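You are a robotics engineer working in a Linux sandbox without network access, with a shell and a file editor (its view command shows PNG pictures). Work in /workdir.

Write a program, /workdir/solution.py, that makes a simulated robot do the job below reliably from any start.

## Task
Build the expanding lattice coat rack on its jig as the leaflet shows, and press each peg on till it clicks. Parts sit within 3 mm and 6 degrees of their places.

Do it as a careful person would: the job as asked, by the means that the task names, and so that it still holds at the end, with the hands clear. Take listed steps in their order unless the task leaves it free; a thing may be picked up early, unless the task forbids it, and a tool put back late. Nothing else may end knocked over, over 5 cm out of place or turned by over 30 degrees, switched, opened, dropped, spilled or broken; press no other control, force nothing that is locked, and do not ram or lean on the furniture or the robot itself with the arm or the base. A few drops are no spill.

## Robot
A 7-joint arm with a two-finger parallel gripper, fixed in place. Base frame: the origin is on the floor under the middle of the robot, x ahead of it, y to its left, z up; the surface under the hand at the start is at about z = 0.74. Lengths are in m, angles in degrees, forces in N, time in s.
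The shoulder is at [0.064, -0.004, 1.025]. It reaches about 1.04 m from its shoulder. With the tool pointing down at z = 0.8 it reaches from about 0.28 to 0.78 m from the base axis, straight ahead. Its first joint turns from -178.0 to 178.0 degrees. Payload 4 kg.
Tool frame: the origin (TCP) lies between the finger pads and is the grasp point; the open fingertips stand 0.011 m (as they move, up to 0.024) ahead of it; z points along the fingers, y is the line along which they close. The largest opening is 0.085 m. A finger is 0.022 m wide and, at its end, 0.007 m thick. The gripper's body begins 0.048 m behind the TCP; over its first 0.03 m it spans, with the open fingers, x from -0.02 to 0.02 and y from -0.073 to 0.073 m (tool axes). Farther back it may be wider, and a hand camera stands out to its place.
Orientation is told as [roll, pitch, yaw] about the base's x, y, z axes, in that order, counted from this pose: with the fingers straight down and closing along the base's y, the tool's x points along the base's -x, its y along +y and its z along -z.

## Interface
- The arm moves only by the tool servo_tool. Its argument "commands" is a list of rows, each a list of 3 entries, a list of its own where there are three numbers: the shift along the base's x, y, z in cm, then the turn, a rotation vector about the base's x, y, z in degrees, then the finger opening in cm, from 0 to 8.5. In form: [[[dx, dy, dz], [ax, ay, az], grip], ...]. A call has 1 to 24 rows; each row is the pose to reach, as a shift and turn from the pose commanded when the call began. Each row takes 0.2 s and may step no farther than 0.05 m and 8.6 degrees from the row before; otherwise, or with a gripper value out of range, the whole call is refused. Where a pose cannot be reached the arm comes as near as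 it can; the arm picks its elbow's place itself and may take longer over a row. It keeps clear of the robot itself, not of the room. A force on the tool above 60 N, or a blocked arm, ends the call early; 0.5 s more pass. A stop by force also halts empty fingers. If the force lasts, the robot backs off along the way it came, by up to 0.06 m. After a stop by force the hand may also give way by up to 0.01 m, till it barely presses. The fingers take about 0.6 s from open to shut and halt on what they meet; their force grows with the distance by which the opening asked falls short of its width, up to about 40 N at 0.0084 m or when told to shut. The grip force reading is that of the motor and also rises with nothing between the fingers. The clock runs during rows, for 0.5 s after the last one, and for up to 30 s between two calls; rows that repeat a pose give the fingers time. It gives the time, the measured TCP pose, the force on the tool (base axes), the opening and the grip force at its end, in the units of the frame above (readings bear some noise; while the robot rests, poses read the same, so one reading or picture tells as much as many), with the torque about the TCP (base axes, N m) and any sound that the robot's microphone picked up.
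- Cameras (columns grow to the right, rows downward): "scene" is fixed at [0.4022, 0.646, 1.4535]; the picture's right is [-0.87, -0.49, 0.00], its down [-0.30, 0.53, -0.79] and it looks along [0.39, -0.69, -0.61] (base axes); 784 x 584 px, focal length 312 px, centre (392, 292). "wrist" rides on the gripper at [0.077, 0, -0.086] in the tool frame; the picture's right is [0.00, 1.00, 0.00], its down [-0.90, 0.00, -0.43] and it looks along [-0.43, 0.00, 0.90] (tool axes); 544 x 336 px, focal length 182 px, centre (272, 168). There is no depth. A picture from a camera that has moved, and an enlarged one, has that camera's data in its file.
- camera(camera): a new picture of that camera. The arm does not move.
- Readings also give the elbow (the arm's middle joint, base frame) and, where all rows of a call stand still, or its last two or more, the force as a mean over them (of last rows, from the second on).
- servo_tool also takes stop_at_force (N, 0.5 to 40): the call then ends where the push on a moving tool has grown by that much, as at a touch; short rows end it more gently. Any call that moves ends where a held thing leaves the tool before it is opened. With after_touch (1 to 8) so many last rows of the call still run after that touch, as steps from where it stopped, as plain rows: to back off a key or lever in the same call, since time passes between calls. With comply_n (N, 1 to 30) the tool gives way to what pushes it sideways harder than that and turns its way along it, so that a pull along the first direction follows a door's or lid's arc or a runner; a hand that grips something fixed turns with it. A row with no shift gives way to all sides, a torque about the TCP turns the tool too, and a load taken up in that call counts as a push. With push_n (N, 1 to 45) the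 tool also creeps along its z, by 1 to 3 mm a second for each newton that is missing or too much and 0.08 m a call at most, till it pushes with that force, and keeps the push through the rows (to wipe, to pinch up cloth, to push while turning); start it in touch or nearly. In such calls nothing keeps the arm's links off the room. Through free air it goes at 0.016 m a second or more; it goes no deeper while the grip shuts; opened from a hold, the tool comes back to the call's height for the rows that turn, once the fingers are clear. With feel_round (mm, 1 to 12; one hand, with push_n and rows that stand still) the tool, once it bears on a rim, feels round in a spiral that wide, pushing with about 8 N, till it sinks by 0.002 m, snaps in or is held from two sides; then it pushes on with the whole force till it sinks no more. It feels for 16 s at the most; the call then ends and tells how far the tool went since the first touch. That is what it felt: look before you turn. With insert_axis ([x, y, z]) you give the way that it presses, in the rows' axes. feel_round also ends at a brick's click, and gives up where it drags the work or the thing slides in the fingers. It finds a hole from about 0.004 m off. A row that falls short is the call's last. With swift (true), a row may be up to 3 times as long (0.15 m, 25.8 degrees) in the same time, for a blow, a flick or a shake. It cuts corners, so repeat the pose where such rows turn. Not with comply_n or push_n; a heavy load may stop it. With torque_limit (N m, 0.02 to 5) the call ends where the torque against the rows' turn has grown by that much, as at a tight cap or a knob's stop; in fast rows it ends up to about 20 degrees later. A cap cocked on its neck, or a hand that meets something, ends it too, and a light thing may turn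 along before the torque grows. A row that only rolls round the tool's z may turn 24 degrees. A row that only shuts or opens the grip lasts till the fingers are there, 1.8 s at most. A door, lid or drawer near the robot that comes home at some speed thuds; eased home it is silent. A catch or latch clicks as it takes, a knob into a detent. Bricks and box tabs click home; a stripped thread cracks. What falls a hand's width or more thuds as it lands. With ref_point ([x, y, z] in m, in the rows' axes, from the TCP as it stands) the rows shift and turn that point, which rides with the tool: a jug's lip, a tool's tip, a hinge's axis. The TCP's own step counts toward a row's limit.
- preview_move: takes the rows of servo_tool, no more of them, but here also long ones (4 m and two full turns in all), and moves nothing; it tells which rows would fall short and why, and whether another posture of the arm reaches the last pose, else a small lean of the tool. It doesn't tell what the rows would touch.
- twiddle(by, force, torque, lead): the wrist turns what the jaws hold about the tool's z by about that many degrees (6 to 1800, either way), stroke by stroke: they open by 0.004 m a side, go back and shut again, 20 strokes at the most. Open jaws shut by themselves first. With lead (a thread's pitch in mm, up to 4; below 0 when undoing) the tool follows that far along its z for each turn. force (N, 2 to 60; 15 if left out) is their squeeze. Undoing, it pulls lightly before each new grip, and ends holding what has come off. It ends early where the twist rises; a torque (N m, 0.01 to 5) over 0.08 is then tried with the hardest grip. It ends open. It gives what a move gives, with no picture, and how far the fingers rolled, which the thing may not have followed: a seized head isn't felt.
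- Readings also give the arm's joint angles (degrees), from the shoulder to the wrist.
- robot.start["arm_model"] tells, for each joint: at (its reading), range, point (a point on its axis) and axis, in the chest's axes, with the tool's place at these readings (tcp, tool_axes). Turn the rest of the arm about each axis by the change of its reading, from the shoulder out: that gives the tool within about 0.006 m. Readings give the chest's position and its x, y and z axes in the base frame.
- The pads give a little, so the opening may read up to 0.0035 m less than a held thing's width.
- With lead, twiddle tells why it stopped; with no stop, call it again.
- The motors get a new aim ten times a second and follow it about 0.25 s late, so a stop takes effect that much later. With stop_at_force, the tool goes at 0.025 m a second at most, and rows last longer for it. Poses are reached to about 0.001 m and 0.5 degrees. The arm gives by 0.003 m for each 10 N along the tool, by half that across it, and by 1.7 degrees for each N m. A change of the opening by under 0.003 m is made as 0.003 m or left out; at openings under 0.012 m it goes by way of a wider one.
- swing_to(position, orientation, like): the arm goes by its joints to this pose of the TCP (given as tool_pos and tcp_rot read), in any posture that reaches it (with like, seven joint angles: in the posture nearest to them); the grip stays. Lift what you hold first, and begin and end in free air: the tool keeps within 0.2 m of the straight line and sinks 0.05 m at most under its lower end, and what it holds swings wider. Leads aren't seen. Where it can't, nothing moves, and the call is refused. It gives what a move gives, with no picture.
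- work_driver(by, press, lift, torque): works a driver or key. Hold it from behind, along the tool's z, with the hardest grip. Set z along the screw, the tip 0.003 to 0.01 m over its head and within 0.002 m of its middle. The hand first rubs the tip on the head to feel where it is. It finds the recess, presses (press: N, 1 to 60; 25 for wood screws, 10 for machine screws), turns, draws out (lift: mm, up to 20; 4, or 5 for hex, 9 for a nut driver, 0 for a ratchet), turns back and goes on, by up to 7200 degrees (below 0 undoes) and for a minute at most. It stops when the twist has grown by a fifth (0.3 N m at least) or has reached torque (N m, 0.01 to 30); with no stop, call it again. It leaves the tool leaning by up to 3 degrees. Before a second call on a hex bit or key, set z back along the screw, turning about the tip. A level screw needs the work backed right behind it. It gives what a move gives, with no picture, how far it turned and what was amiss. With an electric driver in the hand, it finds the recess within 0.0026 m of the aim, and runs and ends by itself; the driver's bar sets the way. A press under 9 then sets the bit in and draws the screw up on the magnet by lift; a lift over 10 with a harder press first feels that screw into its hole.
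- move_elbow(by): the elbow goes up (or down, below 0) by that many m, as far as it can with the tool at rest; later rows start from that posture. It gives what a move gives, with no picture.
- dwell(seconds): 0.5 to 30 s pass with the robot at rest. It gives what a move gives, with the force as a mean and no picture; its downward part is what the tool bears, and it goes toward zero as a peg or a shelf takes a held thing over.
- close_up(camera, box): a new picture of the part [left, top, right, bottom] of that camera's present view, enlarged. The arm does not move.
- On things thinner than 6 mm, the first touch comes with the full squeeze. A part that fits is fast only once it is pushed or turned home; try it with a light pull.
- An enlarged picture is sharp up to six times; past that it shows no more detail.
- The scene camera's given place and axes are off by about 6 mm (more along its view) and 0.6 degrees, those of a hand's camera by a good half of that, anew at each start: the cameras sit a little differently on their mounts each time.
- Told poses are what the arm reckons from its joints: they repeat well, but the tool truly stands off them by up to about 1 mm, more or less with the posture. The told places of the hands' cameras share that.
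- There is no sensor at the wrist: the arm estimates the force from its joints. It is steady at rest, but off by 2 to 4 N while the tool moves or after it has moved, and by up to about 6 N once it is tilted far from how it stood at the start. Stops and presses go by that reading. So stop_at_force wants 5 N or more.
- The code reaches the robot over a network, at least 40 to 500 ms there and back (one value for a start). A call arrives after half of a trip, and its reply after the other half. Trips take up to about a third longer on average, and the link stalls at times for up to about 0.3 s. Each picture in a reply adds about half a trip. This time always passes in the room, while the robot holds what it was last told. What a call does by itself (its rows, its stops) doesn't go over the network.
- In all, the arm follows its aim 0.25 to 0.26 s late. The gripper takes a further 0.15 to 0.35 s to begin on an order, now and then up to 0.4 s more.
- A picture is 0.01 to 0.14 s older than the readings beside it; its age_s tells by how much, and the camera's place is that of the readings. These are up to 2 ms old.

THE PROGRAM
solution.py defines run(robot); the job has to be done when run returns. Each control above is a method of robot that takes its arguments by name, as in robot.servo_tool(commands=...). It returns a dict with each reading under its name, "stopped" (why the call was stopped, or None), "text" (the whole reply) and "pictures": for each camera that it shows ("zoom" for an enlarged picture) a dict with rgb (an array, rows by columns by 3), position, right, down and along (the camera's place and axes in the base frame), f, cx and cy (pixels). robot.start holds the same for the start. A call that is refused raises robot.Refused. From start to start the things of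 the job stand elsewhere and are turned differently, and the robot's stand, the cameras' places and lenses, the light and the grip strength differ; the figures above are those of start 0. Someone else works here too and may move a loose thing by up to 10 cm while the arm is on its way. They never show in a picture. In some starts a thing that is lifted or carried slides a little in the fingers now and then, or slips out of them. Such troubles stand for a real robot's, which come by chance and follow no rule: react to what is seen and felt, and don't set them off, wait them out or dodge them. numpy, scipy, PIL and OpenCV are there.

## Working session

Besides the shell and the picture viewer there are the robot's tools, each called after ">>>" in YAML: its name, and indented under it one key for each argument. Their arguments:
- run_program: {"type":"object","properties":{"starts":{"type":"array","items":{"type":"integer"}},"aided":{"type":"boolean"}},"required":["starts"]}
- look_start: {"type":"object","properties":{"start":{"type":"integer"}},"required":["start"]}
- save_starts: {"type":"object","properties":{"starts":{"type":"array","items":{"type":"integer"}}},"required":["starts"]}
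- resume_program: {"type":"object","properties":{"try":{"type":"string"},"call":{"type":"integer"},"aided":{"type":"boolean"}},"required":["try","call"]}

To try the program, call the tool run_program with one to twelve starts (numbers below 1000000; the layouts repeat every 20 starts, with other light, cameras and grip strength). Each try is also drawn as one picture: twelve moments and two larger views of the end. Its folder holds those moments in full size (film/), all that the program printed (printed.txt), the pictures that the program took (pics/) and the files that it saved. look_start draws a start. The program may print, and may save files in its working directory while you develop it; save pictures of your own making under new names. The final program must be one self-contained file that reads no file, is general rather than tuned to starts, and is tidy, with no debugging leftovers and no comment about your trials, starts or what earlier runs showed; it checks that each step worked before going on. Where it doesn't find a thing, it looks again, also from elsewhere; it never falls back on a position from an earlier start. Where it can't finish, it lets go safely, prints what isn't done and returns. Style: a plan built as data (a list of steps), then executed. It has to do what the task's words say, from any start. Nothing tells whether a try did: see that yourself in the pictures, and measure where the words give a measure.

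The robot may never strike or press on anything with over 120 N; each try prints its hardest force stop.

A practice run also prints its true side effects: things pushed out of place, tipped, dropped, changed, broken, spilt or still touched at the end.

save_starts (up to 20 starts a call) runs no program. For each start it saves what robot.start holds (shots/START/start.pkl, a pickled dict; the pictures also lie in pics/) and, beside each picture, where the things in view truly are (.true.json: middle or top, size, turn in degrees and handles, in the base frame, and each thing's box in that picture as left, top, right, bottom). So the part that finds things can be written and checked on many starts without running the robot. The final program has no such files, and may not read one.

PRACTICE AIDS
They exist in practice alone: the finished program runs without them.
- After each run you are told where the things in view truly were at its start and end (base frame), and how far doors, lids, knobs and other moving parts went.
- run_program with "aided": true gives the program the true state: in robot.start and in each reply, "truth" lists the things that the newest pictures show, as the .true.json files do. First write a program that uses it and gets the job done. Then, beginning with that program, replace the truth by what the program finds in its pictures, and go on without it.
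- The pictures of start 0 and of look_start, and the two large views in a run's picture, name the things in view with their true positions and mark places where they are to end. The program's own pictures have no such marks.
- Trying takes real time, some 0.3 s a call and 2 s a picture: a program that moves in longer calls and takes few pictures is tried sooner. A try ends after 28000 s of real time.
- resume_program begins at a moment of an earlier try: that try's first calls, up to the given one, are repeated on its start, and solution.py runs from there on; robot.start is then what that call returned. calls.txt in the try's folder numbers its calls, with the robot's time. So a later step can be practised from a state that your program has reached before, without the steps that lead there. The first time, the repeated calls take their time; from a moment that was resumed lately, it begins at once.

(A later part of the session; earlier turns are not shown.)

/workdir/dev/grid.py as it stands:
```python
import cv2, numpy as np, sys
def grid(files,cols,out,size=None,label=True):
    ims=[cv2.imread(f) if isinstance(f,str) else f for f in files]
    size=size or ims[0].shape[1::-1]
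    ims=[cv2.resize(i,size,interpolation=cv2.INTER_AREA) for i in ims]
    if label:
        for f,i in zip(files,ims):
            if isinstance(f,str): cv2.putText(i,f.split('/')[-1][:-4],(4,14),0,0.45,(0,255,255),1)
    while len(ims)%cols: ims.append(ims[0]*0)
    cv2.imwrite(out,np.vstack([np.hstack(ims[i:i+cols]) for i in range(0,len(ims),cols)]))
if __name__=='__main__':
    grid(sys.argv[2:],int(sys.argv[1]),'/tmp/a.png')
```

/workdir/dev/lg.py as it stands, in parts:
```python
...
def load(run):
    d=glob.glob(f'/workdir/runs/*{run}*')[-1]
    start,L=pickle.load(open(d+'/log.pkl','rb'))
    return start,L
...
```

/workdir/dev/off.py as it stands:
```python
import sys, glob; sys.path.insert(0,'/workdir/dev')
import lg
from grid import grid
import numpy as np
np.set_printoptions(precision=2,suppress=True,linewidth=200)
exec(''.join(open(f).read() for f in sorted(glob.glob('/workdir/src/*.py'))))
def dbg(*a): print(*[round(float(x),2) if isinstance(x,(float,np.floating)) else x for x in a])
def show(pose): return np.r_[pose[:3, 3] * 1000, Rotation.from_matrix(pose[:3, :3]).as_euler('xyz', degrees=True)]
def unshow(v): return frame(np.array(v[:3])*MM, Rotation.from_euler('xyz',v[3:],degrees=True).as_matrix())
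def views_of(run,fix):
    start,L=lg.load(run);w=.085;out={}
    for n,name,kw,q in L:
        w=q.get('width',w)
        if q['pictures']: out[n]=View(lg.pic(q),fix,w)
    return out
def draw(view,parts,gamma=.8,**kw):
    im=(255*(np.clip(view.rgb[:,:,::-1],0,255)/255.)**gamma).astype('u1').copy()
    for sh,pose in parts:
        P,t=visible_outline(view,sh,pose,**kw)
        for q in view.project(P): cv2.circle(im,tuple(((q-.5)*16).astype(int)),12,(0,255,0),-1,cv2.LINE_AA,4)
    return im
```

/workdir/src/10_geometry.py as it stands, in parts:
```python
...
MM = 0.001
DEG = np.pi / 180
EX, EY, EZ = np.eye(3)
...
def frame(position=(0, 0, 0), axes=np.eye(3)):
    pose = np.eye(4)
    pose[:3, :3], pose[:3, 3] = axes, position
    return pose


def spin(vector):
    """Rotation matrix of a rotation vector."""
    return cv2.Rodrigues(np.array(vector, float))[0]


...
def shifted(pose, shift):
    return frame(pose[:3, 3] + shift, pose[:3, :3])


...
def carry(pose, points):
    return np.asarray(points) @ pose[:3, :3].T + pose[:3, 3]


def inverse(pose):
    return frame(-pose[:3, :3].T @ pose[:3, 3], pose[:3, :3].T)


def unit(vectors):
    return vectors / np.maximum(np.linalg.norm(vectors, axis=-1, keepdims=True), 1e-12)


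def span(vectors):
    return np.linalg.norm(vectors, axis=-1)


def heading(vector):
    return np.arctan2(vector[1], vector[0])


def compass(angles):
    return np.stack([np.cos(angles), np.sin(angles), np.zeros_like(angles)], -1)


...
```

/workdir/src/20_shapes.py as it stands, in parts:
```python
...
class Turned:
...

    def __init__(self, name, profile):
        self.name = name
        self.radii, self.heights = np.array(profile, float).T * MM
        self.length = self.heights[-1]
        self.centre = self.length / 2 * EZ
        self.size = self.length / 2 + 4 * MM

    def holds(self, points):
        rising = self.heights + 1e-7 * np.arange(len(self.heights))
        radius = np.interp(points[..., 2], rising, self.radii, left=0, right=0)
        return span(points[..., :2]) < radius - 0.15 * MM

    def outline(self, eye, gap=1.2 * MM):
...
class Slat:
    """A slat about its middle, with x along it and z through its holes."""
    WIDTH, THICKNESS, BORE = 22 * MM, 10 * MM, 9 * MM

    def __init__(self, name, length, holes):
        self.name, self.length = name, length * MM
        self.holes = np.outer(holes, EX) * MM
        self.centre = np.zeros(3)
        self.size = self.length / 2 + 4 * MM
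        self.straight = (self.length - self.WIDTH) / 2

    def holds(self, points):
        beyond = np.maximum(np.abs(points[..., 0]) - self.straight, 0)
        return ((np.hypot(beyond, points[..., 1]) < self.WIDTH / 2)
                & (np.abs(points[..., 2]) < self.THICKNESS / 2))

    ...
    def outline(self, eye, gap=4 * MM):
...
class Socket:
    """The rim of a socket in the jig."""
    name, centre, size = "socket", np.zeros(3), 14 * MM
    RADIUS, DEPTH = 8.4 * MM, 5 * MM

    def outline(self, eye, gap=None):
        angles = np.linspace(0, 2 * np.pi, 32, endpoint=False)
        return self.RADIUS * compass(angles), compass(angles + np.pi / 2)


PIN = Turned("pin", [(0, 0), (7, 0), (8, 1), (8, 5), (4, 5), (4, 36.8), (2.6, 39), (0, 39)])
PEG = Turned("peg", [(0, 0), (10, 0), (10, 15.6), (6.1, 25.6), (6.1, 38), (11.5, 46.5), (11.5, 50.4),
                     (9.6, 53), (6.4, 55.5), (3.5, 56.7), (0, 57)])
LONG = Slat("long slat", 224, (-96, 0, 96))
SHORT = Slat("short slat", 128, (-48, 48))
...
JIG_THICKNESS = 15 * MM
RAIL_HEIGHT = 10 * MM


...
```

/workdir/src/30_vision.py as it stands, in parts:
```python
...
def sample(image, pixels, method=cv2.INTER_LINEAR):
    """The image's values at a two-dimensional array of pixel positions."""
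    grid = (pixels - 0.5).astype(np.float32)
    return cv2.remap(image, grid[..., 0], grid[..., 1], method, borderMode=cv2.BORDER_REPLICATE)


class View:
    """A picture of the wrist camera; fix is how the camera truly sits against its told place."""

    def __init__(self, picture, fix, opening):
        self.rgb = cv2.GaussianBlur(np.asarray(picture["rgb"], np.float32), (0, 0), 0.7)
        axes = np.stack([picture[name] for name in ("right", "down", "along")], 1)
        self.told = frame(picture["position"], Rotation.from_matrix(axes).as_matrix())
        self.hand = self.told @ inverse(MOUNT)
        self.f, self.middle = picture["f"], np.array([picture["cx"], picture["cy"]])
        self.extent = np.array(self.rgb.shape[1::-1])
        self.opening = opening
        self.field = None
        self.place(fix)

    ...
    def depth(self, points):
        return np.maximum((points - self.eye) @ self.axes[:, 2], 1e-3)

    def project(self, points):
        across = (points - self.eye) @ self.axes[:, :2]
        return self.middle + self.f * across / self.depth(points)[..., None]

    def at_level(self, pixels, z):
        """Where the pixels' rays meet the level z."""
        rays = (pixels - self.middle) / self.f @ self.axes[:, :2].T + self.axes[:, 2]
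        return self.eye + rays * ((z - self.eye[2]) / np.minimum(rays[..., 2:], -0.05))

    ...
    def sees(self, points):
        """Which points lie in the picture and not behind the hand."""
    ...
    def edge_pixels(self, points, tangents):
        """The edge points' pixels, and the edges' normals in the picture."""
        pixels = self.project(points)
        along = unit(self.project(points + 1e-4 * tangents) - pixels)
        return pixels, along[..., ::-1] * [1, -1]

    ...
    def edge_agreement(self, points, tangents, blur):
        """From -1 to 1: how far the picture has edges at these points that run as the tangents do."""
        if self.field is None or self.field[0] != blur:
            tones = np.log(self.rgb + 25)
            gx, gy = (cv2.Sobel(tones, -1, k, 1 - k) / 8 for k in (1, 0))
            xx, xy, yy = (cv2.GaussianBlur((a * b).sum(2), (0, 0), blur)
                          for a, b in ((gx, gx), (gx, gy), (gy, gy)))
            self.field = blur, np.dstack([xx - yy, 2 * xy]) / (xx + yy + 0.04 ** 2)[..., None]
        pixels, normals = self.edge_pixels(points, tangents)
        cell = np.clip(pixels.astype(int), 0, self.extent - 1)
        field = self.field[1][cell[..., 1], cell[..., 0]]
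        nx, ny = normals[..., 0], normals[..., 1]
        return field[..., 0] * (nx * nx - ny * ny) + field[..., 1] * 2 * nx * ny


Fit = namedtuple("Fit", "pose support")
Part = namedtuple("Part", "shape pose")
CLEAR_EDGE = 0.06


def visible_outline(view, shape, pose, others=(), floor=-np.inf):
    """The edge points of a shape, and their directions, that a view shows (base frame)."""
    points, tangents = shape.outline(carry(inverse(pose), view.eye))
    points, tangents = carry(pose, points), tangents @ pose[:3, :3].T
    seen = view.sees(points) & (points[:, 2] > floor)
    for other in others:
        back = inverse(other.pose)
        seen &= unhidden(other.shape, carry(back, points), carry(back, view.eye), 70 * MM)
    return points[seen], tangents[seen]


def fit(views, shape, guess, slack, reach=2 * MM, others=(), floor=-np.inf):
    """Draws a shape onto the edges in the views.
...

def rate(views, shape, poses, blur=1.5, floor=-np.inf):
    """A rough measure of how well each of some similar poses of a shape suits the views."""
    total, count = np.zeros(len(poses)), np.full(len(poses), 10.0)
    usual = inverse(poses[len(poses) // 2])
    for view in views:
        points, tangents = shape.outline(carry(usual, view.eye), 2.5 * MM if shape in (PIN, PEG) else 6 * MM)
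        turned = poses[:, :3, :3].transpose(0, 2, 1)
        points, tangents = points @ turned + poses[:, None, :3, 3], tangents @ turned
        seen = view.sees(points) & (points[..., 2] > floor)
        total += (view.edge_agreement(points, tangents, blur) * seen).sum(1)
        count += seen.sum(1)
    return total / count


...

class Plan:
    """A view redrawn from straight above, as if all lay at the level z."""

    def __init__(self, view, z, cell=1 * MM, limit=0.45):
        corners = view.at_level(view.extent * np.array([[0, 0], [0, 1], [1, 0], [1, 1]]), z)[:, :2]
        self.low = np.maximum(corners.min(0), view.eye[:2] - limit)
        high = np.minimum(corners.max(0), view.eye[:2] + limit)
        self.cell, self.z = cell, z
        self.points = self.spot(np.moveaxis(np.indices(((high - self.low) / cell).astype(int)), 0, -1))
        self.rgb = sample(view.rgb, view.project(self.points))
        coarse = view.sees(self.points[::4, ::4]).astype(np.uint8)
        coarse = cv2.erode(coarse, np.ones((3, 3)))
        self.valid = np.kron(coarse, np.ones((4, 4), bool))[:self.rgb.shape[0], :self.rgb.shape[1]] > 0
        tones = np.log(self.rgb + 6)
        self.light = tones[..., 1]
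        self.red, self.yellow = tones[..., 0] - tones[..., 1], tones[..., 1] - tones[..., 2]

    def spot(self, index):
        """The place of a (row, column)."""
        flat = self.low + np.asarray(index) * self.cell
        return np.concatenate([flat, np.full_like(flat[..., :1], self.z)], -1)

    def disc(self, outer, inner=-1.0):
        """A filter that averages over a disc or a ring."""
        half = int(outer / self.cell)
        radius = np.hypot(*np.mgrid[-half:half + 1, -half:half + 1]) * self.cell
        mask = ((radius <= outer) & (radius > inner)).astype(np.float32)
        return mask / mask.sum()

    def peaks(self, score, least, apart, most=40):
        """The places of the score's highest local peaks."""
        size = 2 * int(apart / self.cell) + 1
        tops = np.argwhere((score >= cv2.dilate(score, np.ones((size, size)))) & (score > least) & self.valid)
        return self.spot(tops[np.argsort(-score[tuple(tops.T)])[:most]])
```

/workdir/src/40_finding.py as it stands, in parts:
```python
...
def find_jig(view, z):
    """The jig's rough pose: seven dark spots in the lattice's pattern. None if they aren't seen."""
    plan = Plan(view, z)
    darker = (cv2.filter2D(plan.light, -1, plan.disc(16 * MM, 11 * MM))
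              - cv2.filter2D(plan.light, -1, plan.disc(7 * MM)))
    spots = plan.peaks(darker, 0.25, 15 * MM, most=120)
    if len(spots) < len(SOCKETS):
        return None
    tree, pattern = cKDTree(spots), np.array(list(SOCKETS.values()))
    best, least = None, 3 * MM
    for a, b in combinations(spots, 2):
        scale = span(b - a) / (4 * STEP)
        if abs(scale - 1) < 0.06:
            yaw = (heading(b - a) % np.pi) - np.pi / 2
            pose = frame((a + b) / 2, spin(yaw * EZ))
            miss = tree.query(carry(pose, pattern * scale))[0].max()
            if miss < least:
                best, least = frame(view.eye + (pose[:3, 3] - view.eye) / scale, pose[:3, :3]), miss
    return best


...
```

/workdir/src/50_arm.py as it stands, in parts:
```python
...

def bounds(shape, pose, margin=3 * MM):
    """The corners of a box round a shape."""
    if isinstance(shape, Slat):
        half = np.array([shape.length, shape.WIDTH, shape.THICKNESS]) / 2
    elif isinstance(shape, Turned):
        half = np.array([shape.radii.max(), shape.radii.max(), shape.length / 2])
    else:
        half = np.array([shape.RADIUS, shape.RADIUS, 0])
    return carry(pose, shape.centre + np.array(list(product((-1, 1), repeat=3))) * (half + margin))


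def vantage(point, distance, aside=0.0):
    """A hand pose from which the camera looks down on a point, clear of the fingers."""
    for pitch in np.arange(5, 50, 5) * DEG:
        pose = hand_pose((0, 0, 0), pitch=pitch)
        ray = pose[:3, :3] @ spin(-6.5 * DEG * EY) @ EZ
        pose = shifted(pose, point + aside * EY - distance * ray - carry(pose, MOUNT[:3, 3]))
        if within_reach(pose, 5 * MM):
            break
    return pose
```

View /tmp/a.png

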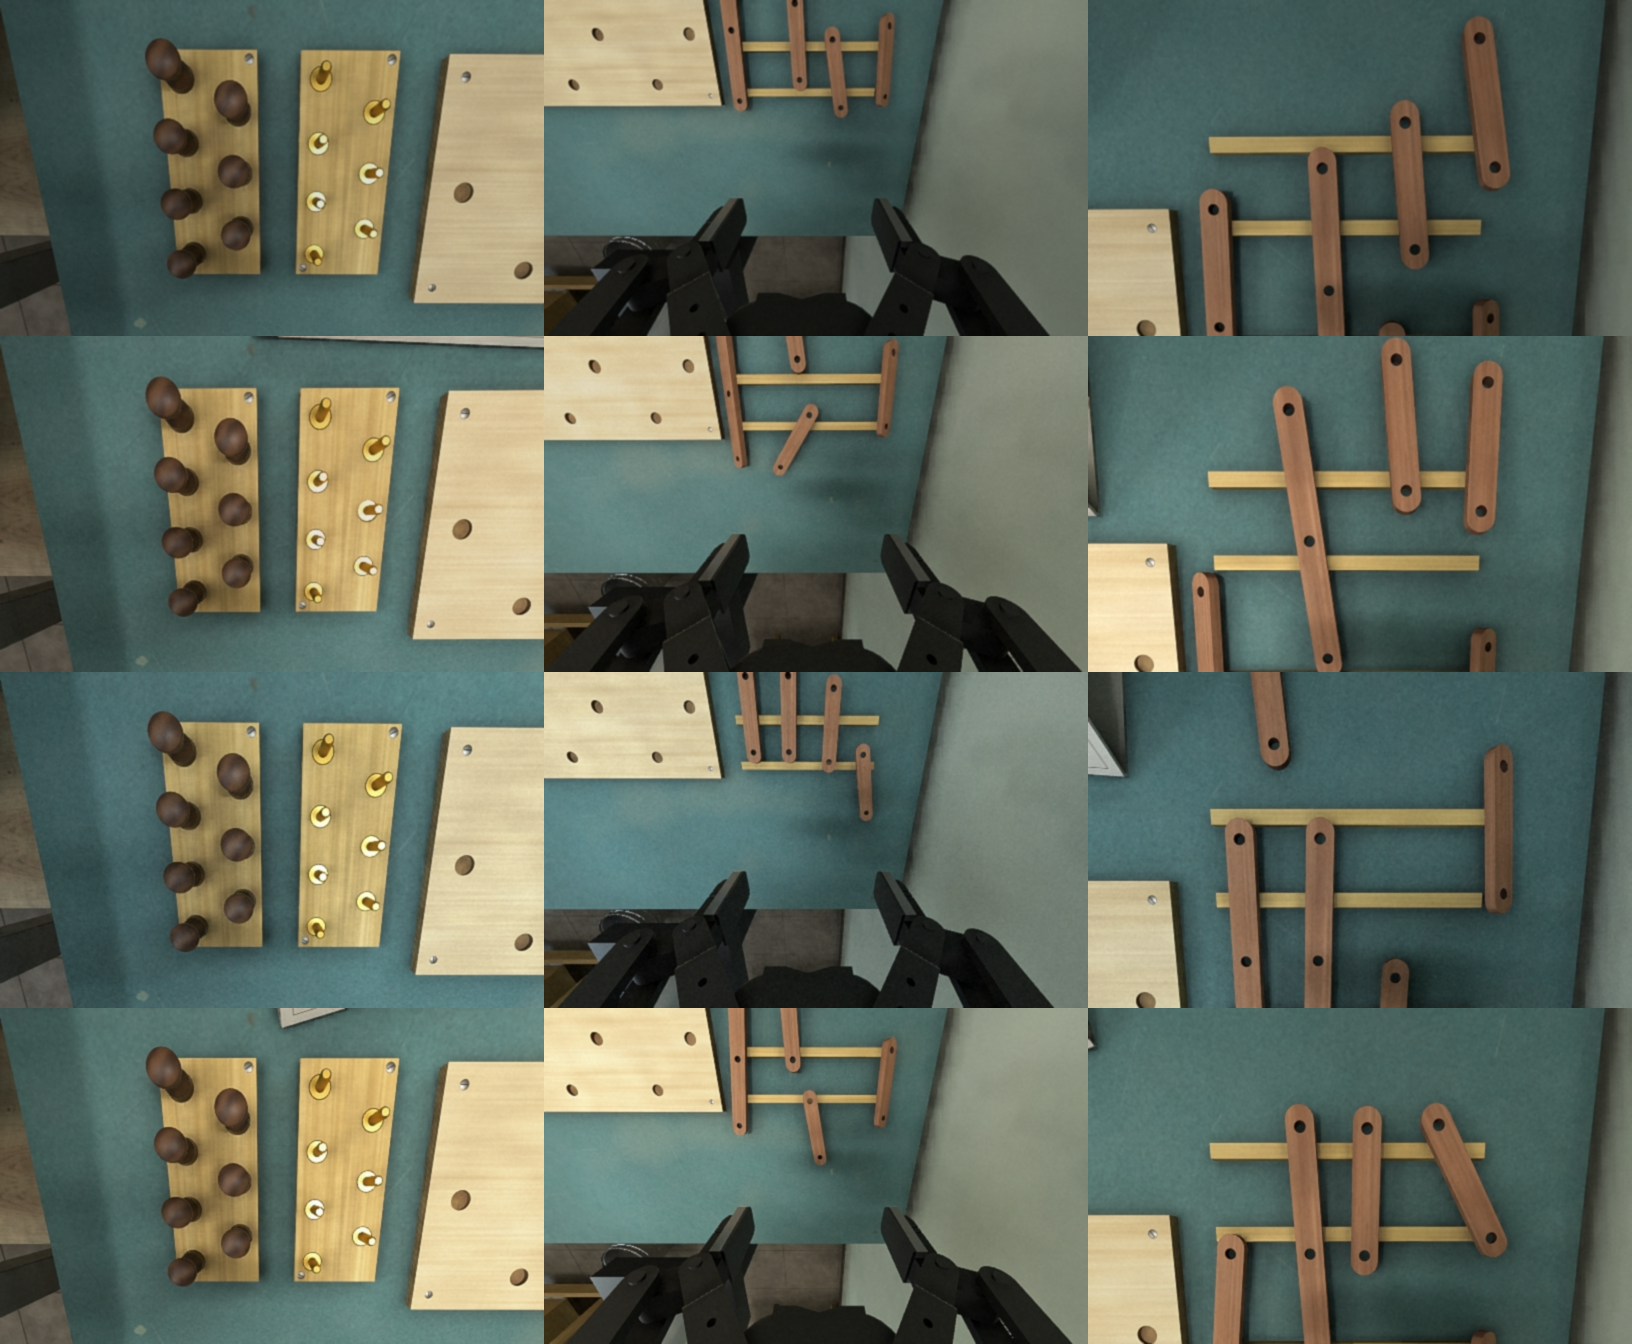

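```bash
cd /workdir
cat > /tmp/t4.py <<'E'
exec(open('dev/off.py').read())
import pickle
def col(v,P):
    P=P[v.sees(P)]
    t=np.log(sample(v.rgb,v.project(P)[None])[0]+6);return np.c_[t[:,1],t[:,0]-t[:,1],t[:,1]-t[:,2]]
def st_(nm,c): print('  %-7s'%nm,*[np.percentile(c[:,k],[3,50,97]) for k in range(3)])
rng=np.random.default_rng(0)
def box(a,b): return rng.uniform(a,b,(400,3))
for st in (2,7,16,39):
    run=f'009_start{st}';m=pickle.load(open(f'runs/{run}/meta.pkl','rb'));V=views_of(run,m['fix']);print(st)
    v=V[m['st'][0][1]];w=V[m['st'][4][1]];f=V[m['st'][4][0]]
    st_('table',np.vstack([col(V[a],box((.38,-.5,.74),(.47,.45,.74))) for a,b in m['st'][1:4]]+[col(w,box((.66,-.52,.74),(.72,-.49,.74)))]))
    st_('wall',col(f,box((.6,-.75,.74),(.9,-.6,.74))))
    st_('jig',np.vstack([col(v,box((.57,.12,.755),(.73,.135,.755))),col(w,box((.57,-.18,.755),(.73,-.17,.755)))]))
    st_('holder',col(v,box((.6,.212,.752),(.73,.218,.752))))
    st_('slat',np.vstack([col(V[ns[1]],carry(p,box((-.035,-.005,.005),(.035,.005,.005)))) for nm,p,t,ns in m['close'] if t and nm[0]=='s']))
    st_('peg',np.vstack([col(v,box((-.005,-.005,0),(.005,.005,0))+(x,.347,.8)) for x in (.596,.642,.688,.734)]))
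    st_('pin',np.vstack([col(v,box((-.002,-.002,-.01),(.002,.002,.01))+(x,.237,.77)) for x in (.596,.642,.688,.734)]))
E
python /tmp/t4.py
```

```text
2
  table   [4.3  4.75 4.88] [-0.35 -0.32 -0.28] [0.01 0.02 0.05]
  wall    [4.77 4.81 4.84] [-0.07 -0.06 -0.05] [0.1  0.11 0.12]
  jig     [5.16 5.21 5.25] [0.07 0.09 0.1 ] [0.2  0.23 0.24]
  holder  [4.97 5.04 5.14] [0.13 0.15 0.16] [0.41 0.44 0.46]
  slat    [4.23 4.48 4.67] [0.29 0.31 0.33] [0.27 0.29 0.32]
  peg     [3.9  4.2  4.37] [0.14 0.19 0.27] [0.09 0.14 0.26]
  pin     [4.15 4.46 5.44] [-0.02  0.24  0.37] [0.07 0.94 1.45]
7
  table   [4.45 4.9  5.08] [-0.32 -0.29 -0.25] [0.02 0.04 0.07]
  wall    [4.95 4.98 5.01] [-0.05 -0.04 -0.03] [0.11 0.13 0.14]
  jig     [5.31 5.36 5.47] [0.07 0.09 0.11] [0.2  0.23 0.25]
  holder  [5.13 5.19 5.28] [0.13 0.16 0.18] [0.4  0.43 0.46]
  slat    [4.29 4.69 4.87] [0.31 0.33 0.35] [0.28 0.3  0.34]
  peg     [4.04 4.32 4.52] [0.16 0.21 0.3 ] [0.11 0.16 0.28]
  pin     [4.26 4.55 5.45] [0.03 0.27 0.37] [0.06 1.   1.29]
16
  table   [4.41 4.76 4.95] [-0.39 -0.35 -0.31] [-0.02 -0.    0.02]
  wall    [4.92 4.97 5.  ] [-0.11 -0.1  -0.08] [0.07 0.08 0.1 ]
  jig     [5.28 5.36 5.41] [0.04 0.06 0.07] [0.17 0.2  0.22]
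  holder  [5.12 5.18 5.28] [0.11 0.12 0.13] [0.37 0.4  0.43]
  slat    [4.41 4.61 4.79] [0.25 0.27 0.29] [0.23 0.25 0.3 ]
  peg     [4.03 4.34 4.54] [0.11 0.15 0.22] [0.05 0.11 0.21]
  pin     [4.31 4.96 5.56] [-0.    0.15  0.34] [0.03 0.67 1.35]
39
  table   [4.43 4.89 5.04] [-0.33 -0.3  -0.25] [0.04 0.05 0.08]
  wall    [5.04 5.07 5.1 ] [-0.06 -0.04 -0.03] [0.12 0.13 0.14]
  jig     [5.31 5.39 5.44] [0.06 0.08 0.1 ] [0.21 0.24 0.27]
  holder  [5.17 5.24 5.34] [0.13 0.16 0.18] [0.42 0.46 0.47]
  slat    [4.42 4.74 4.95] [0.3  0.32 0.34] [0.29 0.31 0.35]
  peg     [4.12 4.39 4.6 ] [0.16 0.21 0.3 ] [0.12 0.18 0.29]
  pin     [4.31 4.61 5.55] [-0.01  0.25  0.38] [0.05 0.97 1.4 ]
```

```bash
cd /workdir; python - <<'E'
p='/workdir/src/20_shapes.py';s=open(p).read()
s=s.replace('''    def __init__(self, name, profile):
        self.name = name
        self.radii, self.heights = np.array(profile, float).T * MM
        self.length = self.heights[-1]
        self.centre = self.length / 2 * EZ
        self.size = self.length / 2 + 4 * MM
''','''    LAID = spin(90 * DEG * EY)

    def __init__(self, name, profile):
        self.name = self.material = name
        self.radii, self.heights = np.array(profile, float).T * MM
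        self.length = self.heights[-1]
        self.centre = self.length / 2 * EZ
        self.half = np.array([self.radii.max(), self.radii.max(), self.length / 2])
        self.grain = 2.5 * MM

    def radius_at(self, heights):
        rising = self.heights + 1e-7 * np.arange(len(self.heights))
        return np.interp(heights, rising, self.radii, left=0, right=0)
''')
s=s.replace('''        rising = self.heights + 1e-7 * np.arange(len(self.heights))
        radius = np.interp(points[..., 2], rising, self.radii, left=0, right=0)
        return span(points[..., :2]) < radius - 0.15 * MM
''','''        return span(points[..., :2]) < self.radius_at(points[..., 2]) - 0.15 * MM

    def skin(self):
        """Points all over the part."""
        ring = compass(np.arange(0, 360, 20) * DEG)
        return np.vstack([self.radius_at(height) * ring + height * EZ
                          for height in np.linspace(0.5 * MM, self.length - 0.1 * MM, 20)])
''')
s=s.replace('''    WIDTH, THICKNESS, BORE = 22 * MM, 10 * MM, 9 * MM
''','''    WIDTH, THICKNESS, BORE = 22 * MM, 10 * MM, 9 * MM
    LAID = np.eye(3)
    material, centre, grain = "slat", np.zeros(3), 5 * MM
''')
s=s.replace('''        self.centre = np.zeros(3)
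        self.size = self.length / 2 + 4 * MM
''','''        self.half = np.array([self.length, self.WIDTH, self.THICKNESS]) / 2
''')
s=s.replace('''    name, centre, size = "socket", np.zeros(3), 14 * MM
    RADIUS, DEPTH = 8.4 * MM, 5 * MM
''','''    RADIUS, DEPTH = 8.4 * MM, 5 * MM
    centre, half = np.zeros(3), np.array([RADIUS, RADIUS, 0])
''')
s=s.replace('''RAIL_HEIGHT = 10 * MM
''','''RAIL_HEIGHT, HOLDER_HEIGHT = 10 * MM, 12 * MM

Part = namedtuple("Part", "shape pose")


def laid(shape, middle, yaw=0.0, pitch=0.0, roll=0.0):
    """The pose of a part whose length points along yaw, rises by pitch and is rolled about itself."""
    axes = spin(yaw * EZ) @ spin(-pitch * EY) @ spin(roll * EX) @ shape.LAID
    return frame(middle - axes @ shape.centre, axes)


def middle_of(part):
    return carry(part.pose, part.shape.centre)


def length_of(part):
    """The direction of a part's length; for a turned part, from its foot to its top."""
    return part.pose[:3, :3] @ part.shape.LAID[0]


def upright(part):
    return length_of(part)[2] > np.cos(12 * DEG)


def bounds(part, margin=3 * MM):
    """The corners of a box round a part."""
    corners = np.array(list(product((-1, 1), repeat=3)))
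    return carry(part.pose, part.shape.centre + corners * (part.shape.half + margin))
''')
open(p,'w').write(s)
p='/workdir/src/50_arm.py';s=open(p).read()
a=s.index('def bounds');b=s.index('def vantage');s=s[:a]+s[b:];open(p,'w').write(s)

p='/workdir/src/30_vision.py';s=open(p).read()
s=s.replace('Part = namedtuple("Part", "shape pose")\n','')
s=s.replace('''class View:
''','''def edge_field(rgb, blur):
    """For each pixel, the doubled angle of the edge's normal as a vector; long where the edge is clear."""
    tones = np.log(np.maximum(rgb, 0) + 25)
    gx, gy = (cv2.Sobel(tones, -1, k, 1 - k) / 8 for k in (1, 0))
    xx, xy, yy = (cv2.GaussianBlur((a * b).sum(2), (0, 0), blur) for a, b in ((gx, gx), (gx, gy), (gy, gy)))
    return np.dstack([xx - yy, 2 * xy]) / (xx + yy + 0.04 ** 2)[..., None]


def doubled(normals):
    x, y = normals[..., 0], normals[..., 1]
    return np.stack([x * x - y * y, 2 * x * y], -1)


def materials(rgb):
    """Masks of what each colour could be."""
    tones = np.log(rgb + 6)
    red, yellow = tones[..., 0] - tones[..., 1], tones[..., 1] - tones[..., 2]
    return {"table": red < -0.15,
            "slat": (red > 0.2) & (yellow < 0.45) & (yellow > 0.17),
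            "wood": (red > 0) & (red < 0.22) & (yellow > 0.33),
            "peg": (red > 0.07) & (yellow < 0.34) & (tones[..., 1] < 4.75),
            "pin": yellow > 0.58}


class View:
''')
s=s.replace('''        self.field = None
''','''        self.fields = {}
''')
a=s.index('        if self.field is None');b=s.index('Fit = namedtuple')
s=s[:a]+'''        if blur not in self.fields:
            self.fields[blur] = edge_field(self.rgb, blur * self.f / self.depth(points).mean())
        pixels, normals = self.edge_pixels(points, tangents)
        cell = np.clip(pixels.astype(int), 0, self.extent - 1)
        return (self.fields[blur][cell[..., 1], cell[..., 0]] * doubled(normals)).sum(-1)


'''+s[b:]
a=s.index('def rate(');b=s.index('class Plan')
s=s[:a]+'''def rate(views, shape, poses, blur, others=(), floor=-np.inf):
    """A rough measure of how well each of some similar poses of a shape suits the views."""
    total, count = np.zeros(len(poses)), np.full(len(poses), 10.0)
    usual = poses[len(poses) // 2]
    onto = poses @ inverse(usual)
    turned = onto[:, :3, :3].transpose(0, 2, 1)
    for view in views:
        points, tangents = visible_outline(view, shape, usual, others, floor, gap=shape.grain)
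        if len(points):
            total += view.edge_agreement(points @ turned + onto[:, None, :3, 3], tangents @ turned, blur).sum(1)
            count += len(points)
    return total / count


def around(pose, pivot, *ranges):
    """A grid of poses about one; each range (limit, step) is in mm or degrees of the pivot's axes."""
    axes = [np.arange(-limit, limit + step / 2, step) for limit, step in (r or (0, 1) for r in ranges)]
    axes += [np.zeros(1)] * (6 - len(axes))
    steps = np.stack(np.meshgrid(*axes, indexing="ij"), -1).reshape(-1, 6)
    moves = np.tile(np.eye(4), (len(steps), 1, 1))
    moves[:, :3, :3] = Rotation.from_rotvec(steps[:, 3:] * DEG).as_matrix()
    moves[:, :3, 3] = steps[:, :3] * MM
    return pivot @ moves @ inverse(pivot) @ pose


'''+s[b:]
s=s.replace('''def visible_outline(view, shape, pose, others=(), floor=-np.inf):''','''def visible_outline(view, shape, pose, others=(), floor=-np.inf, **spacing):''')
s=s.replace('shape.outline(carry(inverse(pose), view.eye))','shape.outline(carry(inverse(pose), view.eye), **spacing)')
s=s.replace('''        tones = np.log(self.rgb + 6)
        self.light = tones[..., 1]
        self.red, self.yellow = tones[..., 0] - tones[..., 1], tones[..., 1] - tones[..., 2]
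''','''        self.view = view
''')
s=s.replace('''        """The places of the score's highest local peaks."""''','''        """The rows and columns of the score's highest local peaks."""''')
s=s.replace('''        return self.spot(tops[np.argsort(-score[tuple(tops.T)])[:most]])''','''        return tops[np.argsort(-score[tuple(tops.T)])[:most]]

    def covered(self, parts, margin):
        """A mask of the cells that these parts hide from the view."""
        mask = np.zeros(self.valid.shape, np.uint8)
        for part in parts:
            shadow = self.view.at_level(self.view.project(carry(part.pose, part.shape.skin())), self.z)
            cells = np.round((shadow[:, :2] - self.low) / self.cell).astype(np.int32)
            cv2.fillConvexPoly(mask, cv2.convexHull(cells[:, ::-1].copy()), 1)
        return cv2.dilate(mask, (self.disc(margin) > 0).astype(np.uint8)) > 0''')
open(p,'w').write(s)

p='/workdir/src/40_finding.py';s=open(p).read()
s=s.replace('''    darker = (cv2.filter2D(plan.light, -1, plan.disc(16 * MM, 11 * MM))
              - cv2.filter2D(plan.light, -1, plan.disc(7 * MM)))
    spots = plan.peaks(darker, 0.25, 15 * MM, most=120)
''','''    light = np.log(plan.rgb[..., 1] + 6)
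    darker = cv2.filter2D(light, -1, plan.disc(16 * MM, 11 * MM)) - cv2.filter2D(light, -1, plan.disc(7 * MM))
    spots = plan.spot(plan.peaks(darker, 0.25, 15 * MM, most=120))
''')
s+='''

# ---------------------------------------------------------------- finding the parts

Sighting = namedtuple("Sighting", "part score")


def stencil(shape, pose, cell):
    """Filters for a shape's edges and for its inside, seen from straight above about the origin."""
    half = int(shape.half.max() / cell) + 5
    points, tangents = shape.outline(carry(inverse(pose), EZ), 1 * MM)
    cells = np.round(carry(pose, points)[:, :2] / cell).astype(int) + half
    edges = np.zeros((2 * half + 1, 2 * half + 1, 2), np.float32)
    np.add.at(edges, tuple(cells.T), doubled(unit((tangents @ pose[:3, :3].T)[:, :2]) * [1, -1]))
    grid = np.moveaxis(np.indices(edges.shape[:2]) - half, 0, -1) * cell
    inside = shape.holds(carry(inverse(pose), np.dstack([grid, np.zeros(grid.shape[:2])])))
    return edges / len(points), (inside / inside.sum()).astype(np.float32)


def spot_parts(view, shape, standing, level, known=()):
    """Where a view seems to show parts of a shape that stand or lie on about that level."""
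    if standing:
        waist = {PIN: 4.9 * MM, PEG: 49 * MM}[shape]
        height, poses = waist, [frame(-waist * EZ)]
    elif isinstance(shape, Slat):
        height, poses = 8 * MM, [laid(shape, np.zeros(3), yaw) for yaw in np.arange(-90, 90, 2) * DEG]
    else:
        height, poses = 8 * MM, [laid(shape, np.zeros(3), yaw) for yaw in np.arange(0, 360, 10) * DEG]
    plan = Plan(view, level + height, cell=1.5 * MM if isinstance(shape, Slat) else 0.8 * MM)
    fresh = (plan.valid & ~plan.covered(known, 2 * MM)).astype(np.float32)
    field = edge_field(plan.rgb, 1.2) * fresh[..., None]
    tint = materials(plan.rgb)[shape.material] * fresh
    scores = []
    for pose in poses:
        edges, inside = stencil(shape, pose, plan.cell)
        agreement = sum(cv2.filter2D(field[..., k], -1, edges[..., k], borderType=cv2.BORDER_CONSTANT)
                        for k in (0, 1))
        share = cv2.filter2D(tint, -1, inside, borderType=cv2.BORDER_CONSTANT)
        scores.append(np.maximum(agreement, 0) * np.sqrt(np.maximum(share, 0.15 * standing)))
    best, which = np.max(scores, 0), np.argmax(scores, 0)
    return [Sighting(Part(shape, shifted(poses[which[tuple(top)]], plan.spot(top))), best[tuple(top)])
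            for top in plan.peaks(best, 0.08, 12 * MM, most=16)]
'''
open(p,'w').write(s)
E
cat > /tmp/t5.py <<'E'
exec(open('dev/off.py').read())
import pickle,time
ims=[]
for st in (2,7,16,39):
    run=f'009_start{st}';m=pickle.load(open(f'runs/{run}/meta.pkl','rb'));V=views_of(run,m['fix']);tab=m['jig'][2,3]-.015
    v=V[m['st'][0][1]]
    for sh in (PIN,PEG):
        t=time.time();S=spot_parts(v,sh,True,tab+.007);print(st,sh.name,round(time.time()-t,2),[(*np.round(s.part.pose[:2,3]*1000).astype(int).tolist(),round(float(s.score),2)) for s in S[:10]])
        t=time.time();S=spot_parts(v,sh,False,tab+.007);print('  lying',round(time.time()-t,2),[round(float(s.score),2) for s in S[:10]])
    v=V[m['st'][4][0]]
    print([ (nm[0],*np.round(p[:2,3]*1000).astype(int).tolist()) for nm,p,t,ns in m['close'] if t])
    for sh in (LONG,SHORT):
        t=time.time();S=spot_parts(v,sh,False,tab+.007);print(st,sh.name,round(time.time()-t,2),[(*np.round(s.part.pose[:2,3]*1000).astype(int).tolist(),round(float(s.score),2)) for s in S[:10]])
E
python /tmp/t5.py
```

```text
2 pin 0.1 [(734, 237, 0.52), (712, 193, 0.47), (595, 237, 0.47), (689, 238, 0.36), (619, 192, 0.31), (666, 192, 0.31), (642, 238, 0.29), (583, 41, 0.24), (649, 110, 0.21), (718, 306, 0.2)]
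  lying 1.2 [0.25, 0.24, 0.19, 0.17, 0.16, 0.15, 0.14, 0.13, 0.1, 0.1]
2 peg 0.05 [(736, 348, 0.79), (665, 302, 0.78), (712, 304, 0.75), (689, 348, 0.72), (620, 303, 0.7), (595, 348, 0.68), (642, 347, 0.61), (630, 459, 0.26), (728, 244, 0.24), (600, 244, 0.2)]
  lying 0.84 [0.24, 0.24, 0.23, 0.23, 0.23, 0.23, 0.23, 0.22, 0.22, 0.22]
[('s', 826, -443), ('l', 684, -319), ('s', 611, -456), ('s', 765, -385), ('l', 653, -226), ('s', 594, -381)]
2 long slat 2.36 [(684, -319, 0.74), (653, -224, 0.63), (873, -436, 0.33), (780, -452, 0.33), (827, -443, 0.31), (813, -380, 0.28), (545, -389, 0.27), (719, -389, 0.26), (843, -4, 0.26), (572, -385, 0.24)]
2 short slat 2.65 [(701, -226, 0.85), (827, -443, 0.8), (732, -317, 0.75), (635, -320, 0.72), (765, -386, 0.65), (668, -320, 0.64), (591, -382, 0.63), (848, 4, 0.4), (573, -319, 0.22), (573, -290, 0.21)]
7 pin 0.06 [(735, 236, 0.53), (712, 192, 0.45), (595, 236, 0.42), (688, 237, 0.32), (619, 192, 0.29), (666, 192, 0.28), (642, 237, 0.23), (582, 42, 0.23), (650, 111, 0.22), (719, 304, 0.21)]
  lying 1.12 [0.25, 0.22, 0.17, 0.16, 0.15, 0.14, 0.13, 0.1, 0.1, 0.1]
7 peg 0.05 [(736, 347, 0.8), (665, 302, 0.76), (712, 303, 0.75), (689, 347, 0.71), (620, 302, 0.7), (596, 347, 0.65), (643, 347, 0.64), (628, 459, 0.29), (728, 243, 0.25), (653, 459, 0.22)]
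  lying 0.81 [0.27, 0.26, 0.25, 0.24, 0.23, 0.23, 0.23, 0.23, 0.22, 0.21]
[('s', 820, -442), ('l', 751, -306), ('s', 617, -454), ('s', 836, -378), ('l', 615, -216), ('s', 545, -309)]
7 long slat 2.19 [(752, -307, 0.76), (867, -443, 0.33), (882, -374, 0.3), (504, -283, 0.29), (773, -445, 0.29), (861, -376, 0.27), (699, -217, 0.27), (798, -32, 0.26), (671, -217, 0.26), (818, -32, 0.26)]
7 short slat 2.39 [(821, -443, 0.78), (800, -299, 0.75), (836, -379, 0.73), (704, -313, 0.73), (545, -310, 0.69), (665, -218, 0.56), (813, 11, 0.39), (618, -454, 0.36), (833, -16, 0.35), (819, -43, 0.33)]
16 pin 0.06 [(735, 237, 0.54), (712, 193, 0.48), (596, 237, 0.44), (689, 238, 0.37), (619, 193, 0.32), (666, 193, 0.31), (643, 239, 0.26), (583, 42, 0.23), (649, 111, 0.22), (718, 306, 0.2)]
  lying 1.12 [0.24, 0.24, 0.18, 0.18, 0.15, 0.15, 0.14, 0.12, 0.11, 0.11]
16 peg 0.05 [(665, 303, 0.82), (712, 305, 0.79), (736, 349, 0.78), (620, 304, 0.75), (689, 348, 0.72), (596, 349, 0.65), (642, 348, 0.64), (729, 245, 0.24), (601, 245, 0.22), (661, 460, 0.21)]
  lying 0.81 [0.25, 0.24, 0.23, 0.22, 0.22, 0.22, 0.22, 0.22, 0.21, 0.2]
[('s', 788, -455), ('l', 686, -309), ('s', 539, -431), ('s', 901, -273), ('l', 685, -250), ('s', 623, -371)]
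16 long slat 2.2 [(685, -248, 0.76), (685, -308, 0.72), (740, -458, 0.29), (835, -450, 0.27), (796, -453, 0.26), (575, -366, 0.25), (614, -369, 0.22), (520, -434, 0.2), (814, -290, 0.19), (799, -350, 0.19)]
16 short slat 2.46 [(733, -248, 0.75), (637, -248, 0.72), (734, -309, 0.72), (637, -306, 0.7), (664, -249, 0.66), (788, -455, 0.65), (673, -308, 0.62), (623, -371, 0.61), (538, -429, 0.52), (898, -273, 0.43)]
39 pin 0.07 [(734, 237, 0.52), (711, 193, 0.44), (594, 237, 0.43), (687, 237, 0.31), (618, 192, 0.31), (665, 192, 0.3), (582, 42, 0.24), (642, 238, 0.23), (718, 305, 0.21), (647, 110, 0.2)]
  lying 1.12 [0.25, 0.24, 0.19, 0.18, 0.15, 0.14, 0.14, 0.11, 0.11, 0.11]
39 peg 0.05 [(735, 348, 0.79), (664, 303, 0.76), (711, 304, 0.75), (688, 348, 0.7), (619, 303, 0.7), (594, 348, 0.7), (642, 347, 0.61), (727, 244, 0.25), (630, 459, 0.25), (599, 244, 0.22)]
  lying 0.82 [0.24, 0.23, 0.22, 0.22, 0.22, 0.22, 0.21, 0.21, 0.21, 0.2]
[('s', 774, -428), ('l', 719, -304), ('s', 588, -454), ('s', 765, -349), ('l', 624, -228), ('s', 520, -343)]
39 long slat 2.21 [(718, -304, 0.71), (622, -229, 0.38), (666, -232, 0.33), (816, -407, 0.33), (732, -452, 0.33), (568, -329, 0.32), (622, -310, 0.32), (813, -350, 0.29), (471, -352, 0.29), (756, -350, 0.28)]
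39 short slat 2.4 [(670, -232, 0.78), (774, -430, 0.76), (669, -307, 0.73), (519, -343, 0.72), (726, -304, 0.68), (766, -301, 0.68), (765, -350, 0.67), (703, -305, 0.67), (573, -386, 0.28), (636, -397, 0.23)]
```

```bash
cd /workdir; python - <<'E'
p='/workdir/src/40_finding.py';s=open(p).read()
s=s[:s.index('Sighting = ')]+'''Sighting = namedtuple("Sighting", "part score")


def stencil(shape, pose, cell):
    """Filters for a shape's edges, its inside and the spots just past its ends, seen from above."""
    half = int((shape.half.max() + 12 * MM) / cell)
    points, tangents = shape.outline(carry(inverse(pose), EZ), 1 * MM)
    cells = np.round(carry(pose, points)[:, :2] / cell).astype(int) + half
    edges = np.zeros((2 * half + 1, 2 * half + 1, 2), np.float32)
    np.add.at(edges, tuple(cells.T), doubled(unit((tangents @ pose[:3, :3].T)[:, :2]) * [1, -1]) / len(points))
    grid = np.moveaxis(np.indices(edges.shape[:2]) - half, 0, -1) * cell
    grid = np.dstack([grid, np.zeros(grid.shape[:2])])
    inside = shape.holds(carry(inverse(pose), grid))
    tip = (shape.half.max() + 8 * MM) * length_of(Part(shape, pose))
    past = (span(grid - tip) < 3.5 * MM) | (span(grid + tip) < 3.5 * MM)
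    return edges, inside / inside.sum(), 2 * past / max(past.sum(), 1)


def spot_parts(view, shape, standing, level, known=()):
    """Where a view seems to show parts of a shape that stand or lie on about that level."""
    is_slat = isinstance(shape, Slat)
    if standing:
        height = {PIN: 4.9 * MM, PEG: 49 * MM}[shape]
        poses = [frame(-height * EZ)]
    else:
        height = 8 * MM
        yaws = np.arange(-90, 90, 2.5) if is_slat else np.arange(0, 360, 10)
        poses = [laid(shape, np.zeros(3), yaw) for yaw in yaws * DEG]
    plan = Plan(view, level + height, cell=1.5 * MM if is_slat else 0.8 * MM)
    fresh = (plan.valid & ~plan.covered(known, 1.5 * MM)).astype(np.float32)
    field = edge_field(plan.rgb, 1.2) * fresh[..., None]
    tint = materials(plan.rgb)[shape.material] * fresh

    def through(image, kernel):
        return cv2.filter2D(image, -1, kernel, borderType=cv2.BORDER_CONSTANT)

    scores = []
    for pose in poses:
        edges, inside, past = stencil(shape, pose, plan.cell)
        agreement = through(field[..., 0], edges[..., 0]) + through(field[..., 1], edges[..., 1])
        share = through(tint, inside)
        if is_slat:
            share -= 0.8 * through(tint + ~plan.valid, past)
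        scores.append(np.maximum(agreement, 0) * np.sqrt(np.maximum(share, 0.3 * standing)))
    best, which = np.max(scores, 0), np.argmax(scores, 0)
    return [Sighting(Part(shape, shifted(poses[which[tuple(top)]], plan.spot(top))), best[tuple(top)])
            for top in plan.peaks(best, 0.12, 12 * MM, most=16)]


def attitudes(part):
    """Lists of the pitches and rolls that a part may have, the likelier lists first."""
    if isinstance(part.shape, Slat):
        return [[(0, 0), (6, 0), (-6, 0), (0, 30), (0, -30)],
                list(product((0, 6, -6, 12, -12, 20, -20, 28, -28), (0, 25, -25, 50, -50, 90)))]
    if upright(part):
        return [[(90, 0)]]
    return [[(0, 0), (-8, 0)], [(pitch, 0) for pitch in range(-60, 70, 12)]]


def pin_down(views, part, depth, others=()):
    """The exact pose of a part that the last view shows about there, give or take depth along its ray."""
    shape, middle = part.shape, middle_of(part)
    yaw = 0.0 if upright(part) else heading(length_of(part))
    ray = unit(views[-1].eye - middle)
    aside = unit(np.cross(ray, compass(yaw)))
    pivot = frame(middle, np.stack([np.cross(aside, ray), aside, ray], 1))
    is_slat = isinstance(shape, Slat)
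    turn = None if upright(part) else (1.5, 1.5) if is_slat else (6, 6)
    slack = (3, 3, 3, 10, 5, 2) if is_slat else (3, 3, 3, 5, 5, 0.01)
    best = Fit(part.pose, 0.0)
    for tier in attitudes(part):
        rated = []
        for pitch, roll in tier:
            poses = around(laid(shape, middle, yaw, pitch * DEG, roll * DEG), pivot,
                           (4.5, 1.5), (3, 1), (depth / MM, 2), None, None, turn)
            scores = rate(views, shape, poses, 0.6 * MM, others)
            rated.append((scores.max(), poses[scores.argmax()]))
        for _, pose in sorted(rated, key=lambda pair: -pair[0])[:4]:
            found = fit(views, shape, pose, slack, others=others)
            found = fit(views, shape, found.pose, slack, 1 * MM, others)
            best = max(best, found, key=lambda one: one.support)
        if best.support > 0.85:
            break
    return best
'''
open(p,'w').write(s)
E
cat > /tmp/t6.py <<'E'
exec(open('dev/off.py').read())
import pickle,time
ims=[]
for st in (2,7,16,39):
    run=f'009_start{st}';m=pickle.load(open(f'runs/{run}/meta.pkl','rb'));V=views_of(run,m['fix']);tab=m['jig'][2,3]-.015
    for nm,p,tr,ns in m['close']:
        sh={s.name:s for s in (PIN,PEG,LONG,SHORT)}[nm];vs=[V[n] for n in ns]
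        t=time.time();S=spot_parts(vs[1],sh,tr is None,tab+.007)
        if not S: print(st,nm,'NONE');continue
        s=min(S,key=lambda s:span(s.part.pose[:2,3]-p[:2,3]))
        f=pin_down(vs,s.part,14*MM)
        print(st,nm,round(float(s.score),2),p[:3,3]*1000,tr and (tr['yaw'],tr['tilt']),'->',show(f.pose)-np.r_[p[:3,3]*1000,0,0,0],round(f.support,2),round(time.time()-t,1))
        if f.support<.85: ims+=[draw(v,[(sh,f.pose)]) for v in vs]
if ims: grid(ims[:16],4,'/tmp/a.png',size=(408,252))
E
python /tmp/t6.py
```

```text
2 short slat 0.76 [ 826. -443.  753.] (8.0, 7) -> [ 0.18 -0.17  0.06  1.42  6.86  8.09] 0.99 1.1
2 long slat 0.76 [ 684. -319.  755.] (2.0, 0) -> [-0.02 -0.7   1.01 -0.63 -0.11  1.97] 1.0 2.0
2 short slat 0.81 [ 611. -456.  750.] (4.0, 32) -> [-0.13 -0.62  0.6  32.69  0.03  3.52] 0.99 1.0
2 short slat 0.72 [ 765. -385.  755.] (6.0, 0) -> [-0.15 -0.33  0.97 -1.19 -0.16  5.63] 1.0 1.0
2 long slat 0.79 [ 653. -226.  755.] (-1.0, 0) -> [-0.06 -0.71  0.68 -0.6  -0.15 -1.37] 1.0 2.0
2 short slat 0.73 [ 594. -381.  755.] (10.0, 0) -> [-0.54 -0.17  0.94 -0.68 -0.22  9.84] 0.99 1.1
2 peg 0.87 [734. 347. 747.] None -> [ 0.17 -0.07  1.54  0.28  0.06  0.  ] 0.95 0.1
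2 peg 0.88 [665. 303. 747.] None -> [ 0.04 -0.03  1.37  0.22  0.11  0.  ] 0.96 0.1
2 pin 0.73 [665. 193. 747.] None -> [ 0.38 -0.3   0.55  0.12  0.05  0.  ] 0.94 0.1
7 short slat 0.66 [ 820. -442.  753.] (-2.0, 7) -> [ 0.09  0.12  1.03 -0.08  7.66 -2.24] 0.99 1.0
7 long slat 0.76 [ 751. -306.  755.] (8.0, 0) -> [ 0.12 -0.47  1.31 -0.35  0.03  7.74] 1.0 1.6
7 short slat 0.75 [ 617. -454.  750.] (1.0, 36) -> [-0.22  0.14  0.93 36.48  0.16  1.08] 0.99 1.0
7 short slat 0.72 [ 836. -378.  752.] (5.0, 6) -> [-0.31 -0.35 -0.02 -0.26  6.09  4.89] 1.0 1.0
7 long slat 0.81 [ 615. -216.  750.] (-1.0, 32) -> [ -0.03  -0.02   0.77 -31.59   0.09  -0.8 ] 0.93 1.7
7 short slat 0.79 [ 545. -309.  752.] (-33.0, 8) -> [  0.02  -0.52   1.78   3.88  -6.51 -32.93] 1.0 1.0
7 peg 0.88 [734. 347. 747.] None -> [ 0.61 -0.58  2.56  0.29 -0.29 -0.  ] 0.72 0.1
7 peg 0.85 [665. 303. 747.] None -> [ 0.39 -0.45  2.25  0.3   0.05  0.  ] 0.96 0.1
7 pin 0.62 [665. 193. 747.] None -> [ 0.72 -0.26  1.41  0.22  0.13  0.  ] 0.94 0.1
16 short slat 0.71 [ 788. -455.  750.] (4.0, 32) -> [ 0.28  0.39  0.55 33.38  0.04  3.7 ] 1.0 1.0
16 long slat 0.76 [ 686. -309.  755.] (-2.0, 0) -> [ 0.05  0.47  0.97 -0.22 -0.06 -2.07] 1.0 1.9
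16 short slat 0.8 [ 539. -431.  752.] (10.0, 7) -> [ 0.44  0.88  0.91 -1.26 -6.56 10.43] 0.99 1.0
16 short slat 0.7 [ 901. -273.  745.] (5.0, 0) -> [0.44 0.48 1.01 0.11 0.22 5.14] 1.0 0.9
16 long slat 0.75 [ 685. -250.  755.] (0.0, 0) -> [ 0.47  0.61  0.6  -0.11  0.02  0.03] 0.99 1.9
16 short slat 0.73 [ 623. -371.  755.] (-3.0, 0) -> [ 0.77  0.49  0.   -0.71  0.07 -2.51] 0.99 1.0
16 peg 0.92 [734. 347. 747.] None -> [0.47 0.83 1.71 0.17 0.11 0.  ] 0.96 0.1
16 peg 0.89 [665. 303. 747.] None -> [ 0.59  0.83  2.29  0.37  0.01 -0.  ] 0.94 0.1
16 pin 0.73 [665. 193. 747.] None -> [0.35 0.55 0.47 0.13 0.06 0.  ] 0.94 0.1
39 short slat 0.72 [ 774. -428.  755.] (28.0, 0) -> [-0.9  -0.37  0.41 -0.43 -0.13 28.42] 0.99 1.0
39 long slat 0.71 [ 719. -304.  755.] (3.0, 0) -> [-0.65 -0.21  0.98 -0.3   0.01  3.11] 0.99 1.9
39 short slat 0.78 [ 588. -454.  750.] (0.0, 34) -> [-0.19  0.34  1.02 34.82  0.06 -0.05] 1.0 1.0
39 short slat 0.71 [ 765. -349.  755.] (-1.0, 0) -> [-0.24 -0.71  0.46 -0.63  0.05 -1.23] 1.0 1.0
39 long slat 0.82 [ 624. -228.  755.] (-7.0, 0) -> [-1.01  0.12  0.78 -0.07  0.   -6.89] 1.0 2.0
39 short slat 0.81 [ 520. -343.  751.] (10.0, 5) -> [-0.94 -0.27  0.55 -1.21 -5.27 10.1 ] 1.0 1.0
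39 peg 0.88 [734. 347. 747.] None -> [-0.52 -0.02  2.41  0.33  0.04  0.  ] 0.95 0.1
39 peg 0.83 [665. 303. 747.] None -> [-0.48  0.07  2.66  0.43 -0.01  0.  ] 0.95 0.1
39 pin 0.65 [665. 193. 747.] None -> [-0.47 -0.32  0.93  0.22  0.07  0.  ] 0.93 0.1
```

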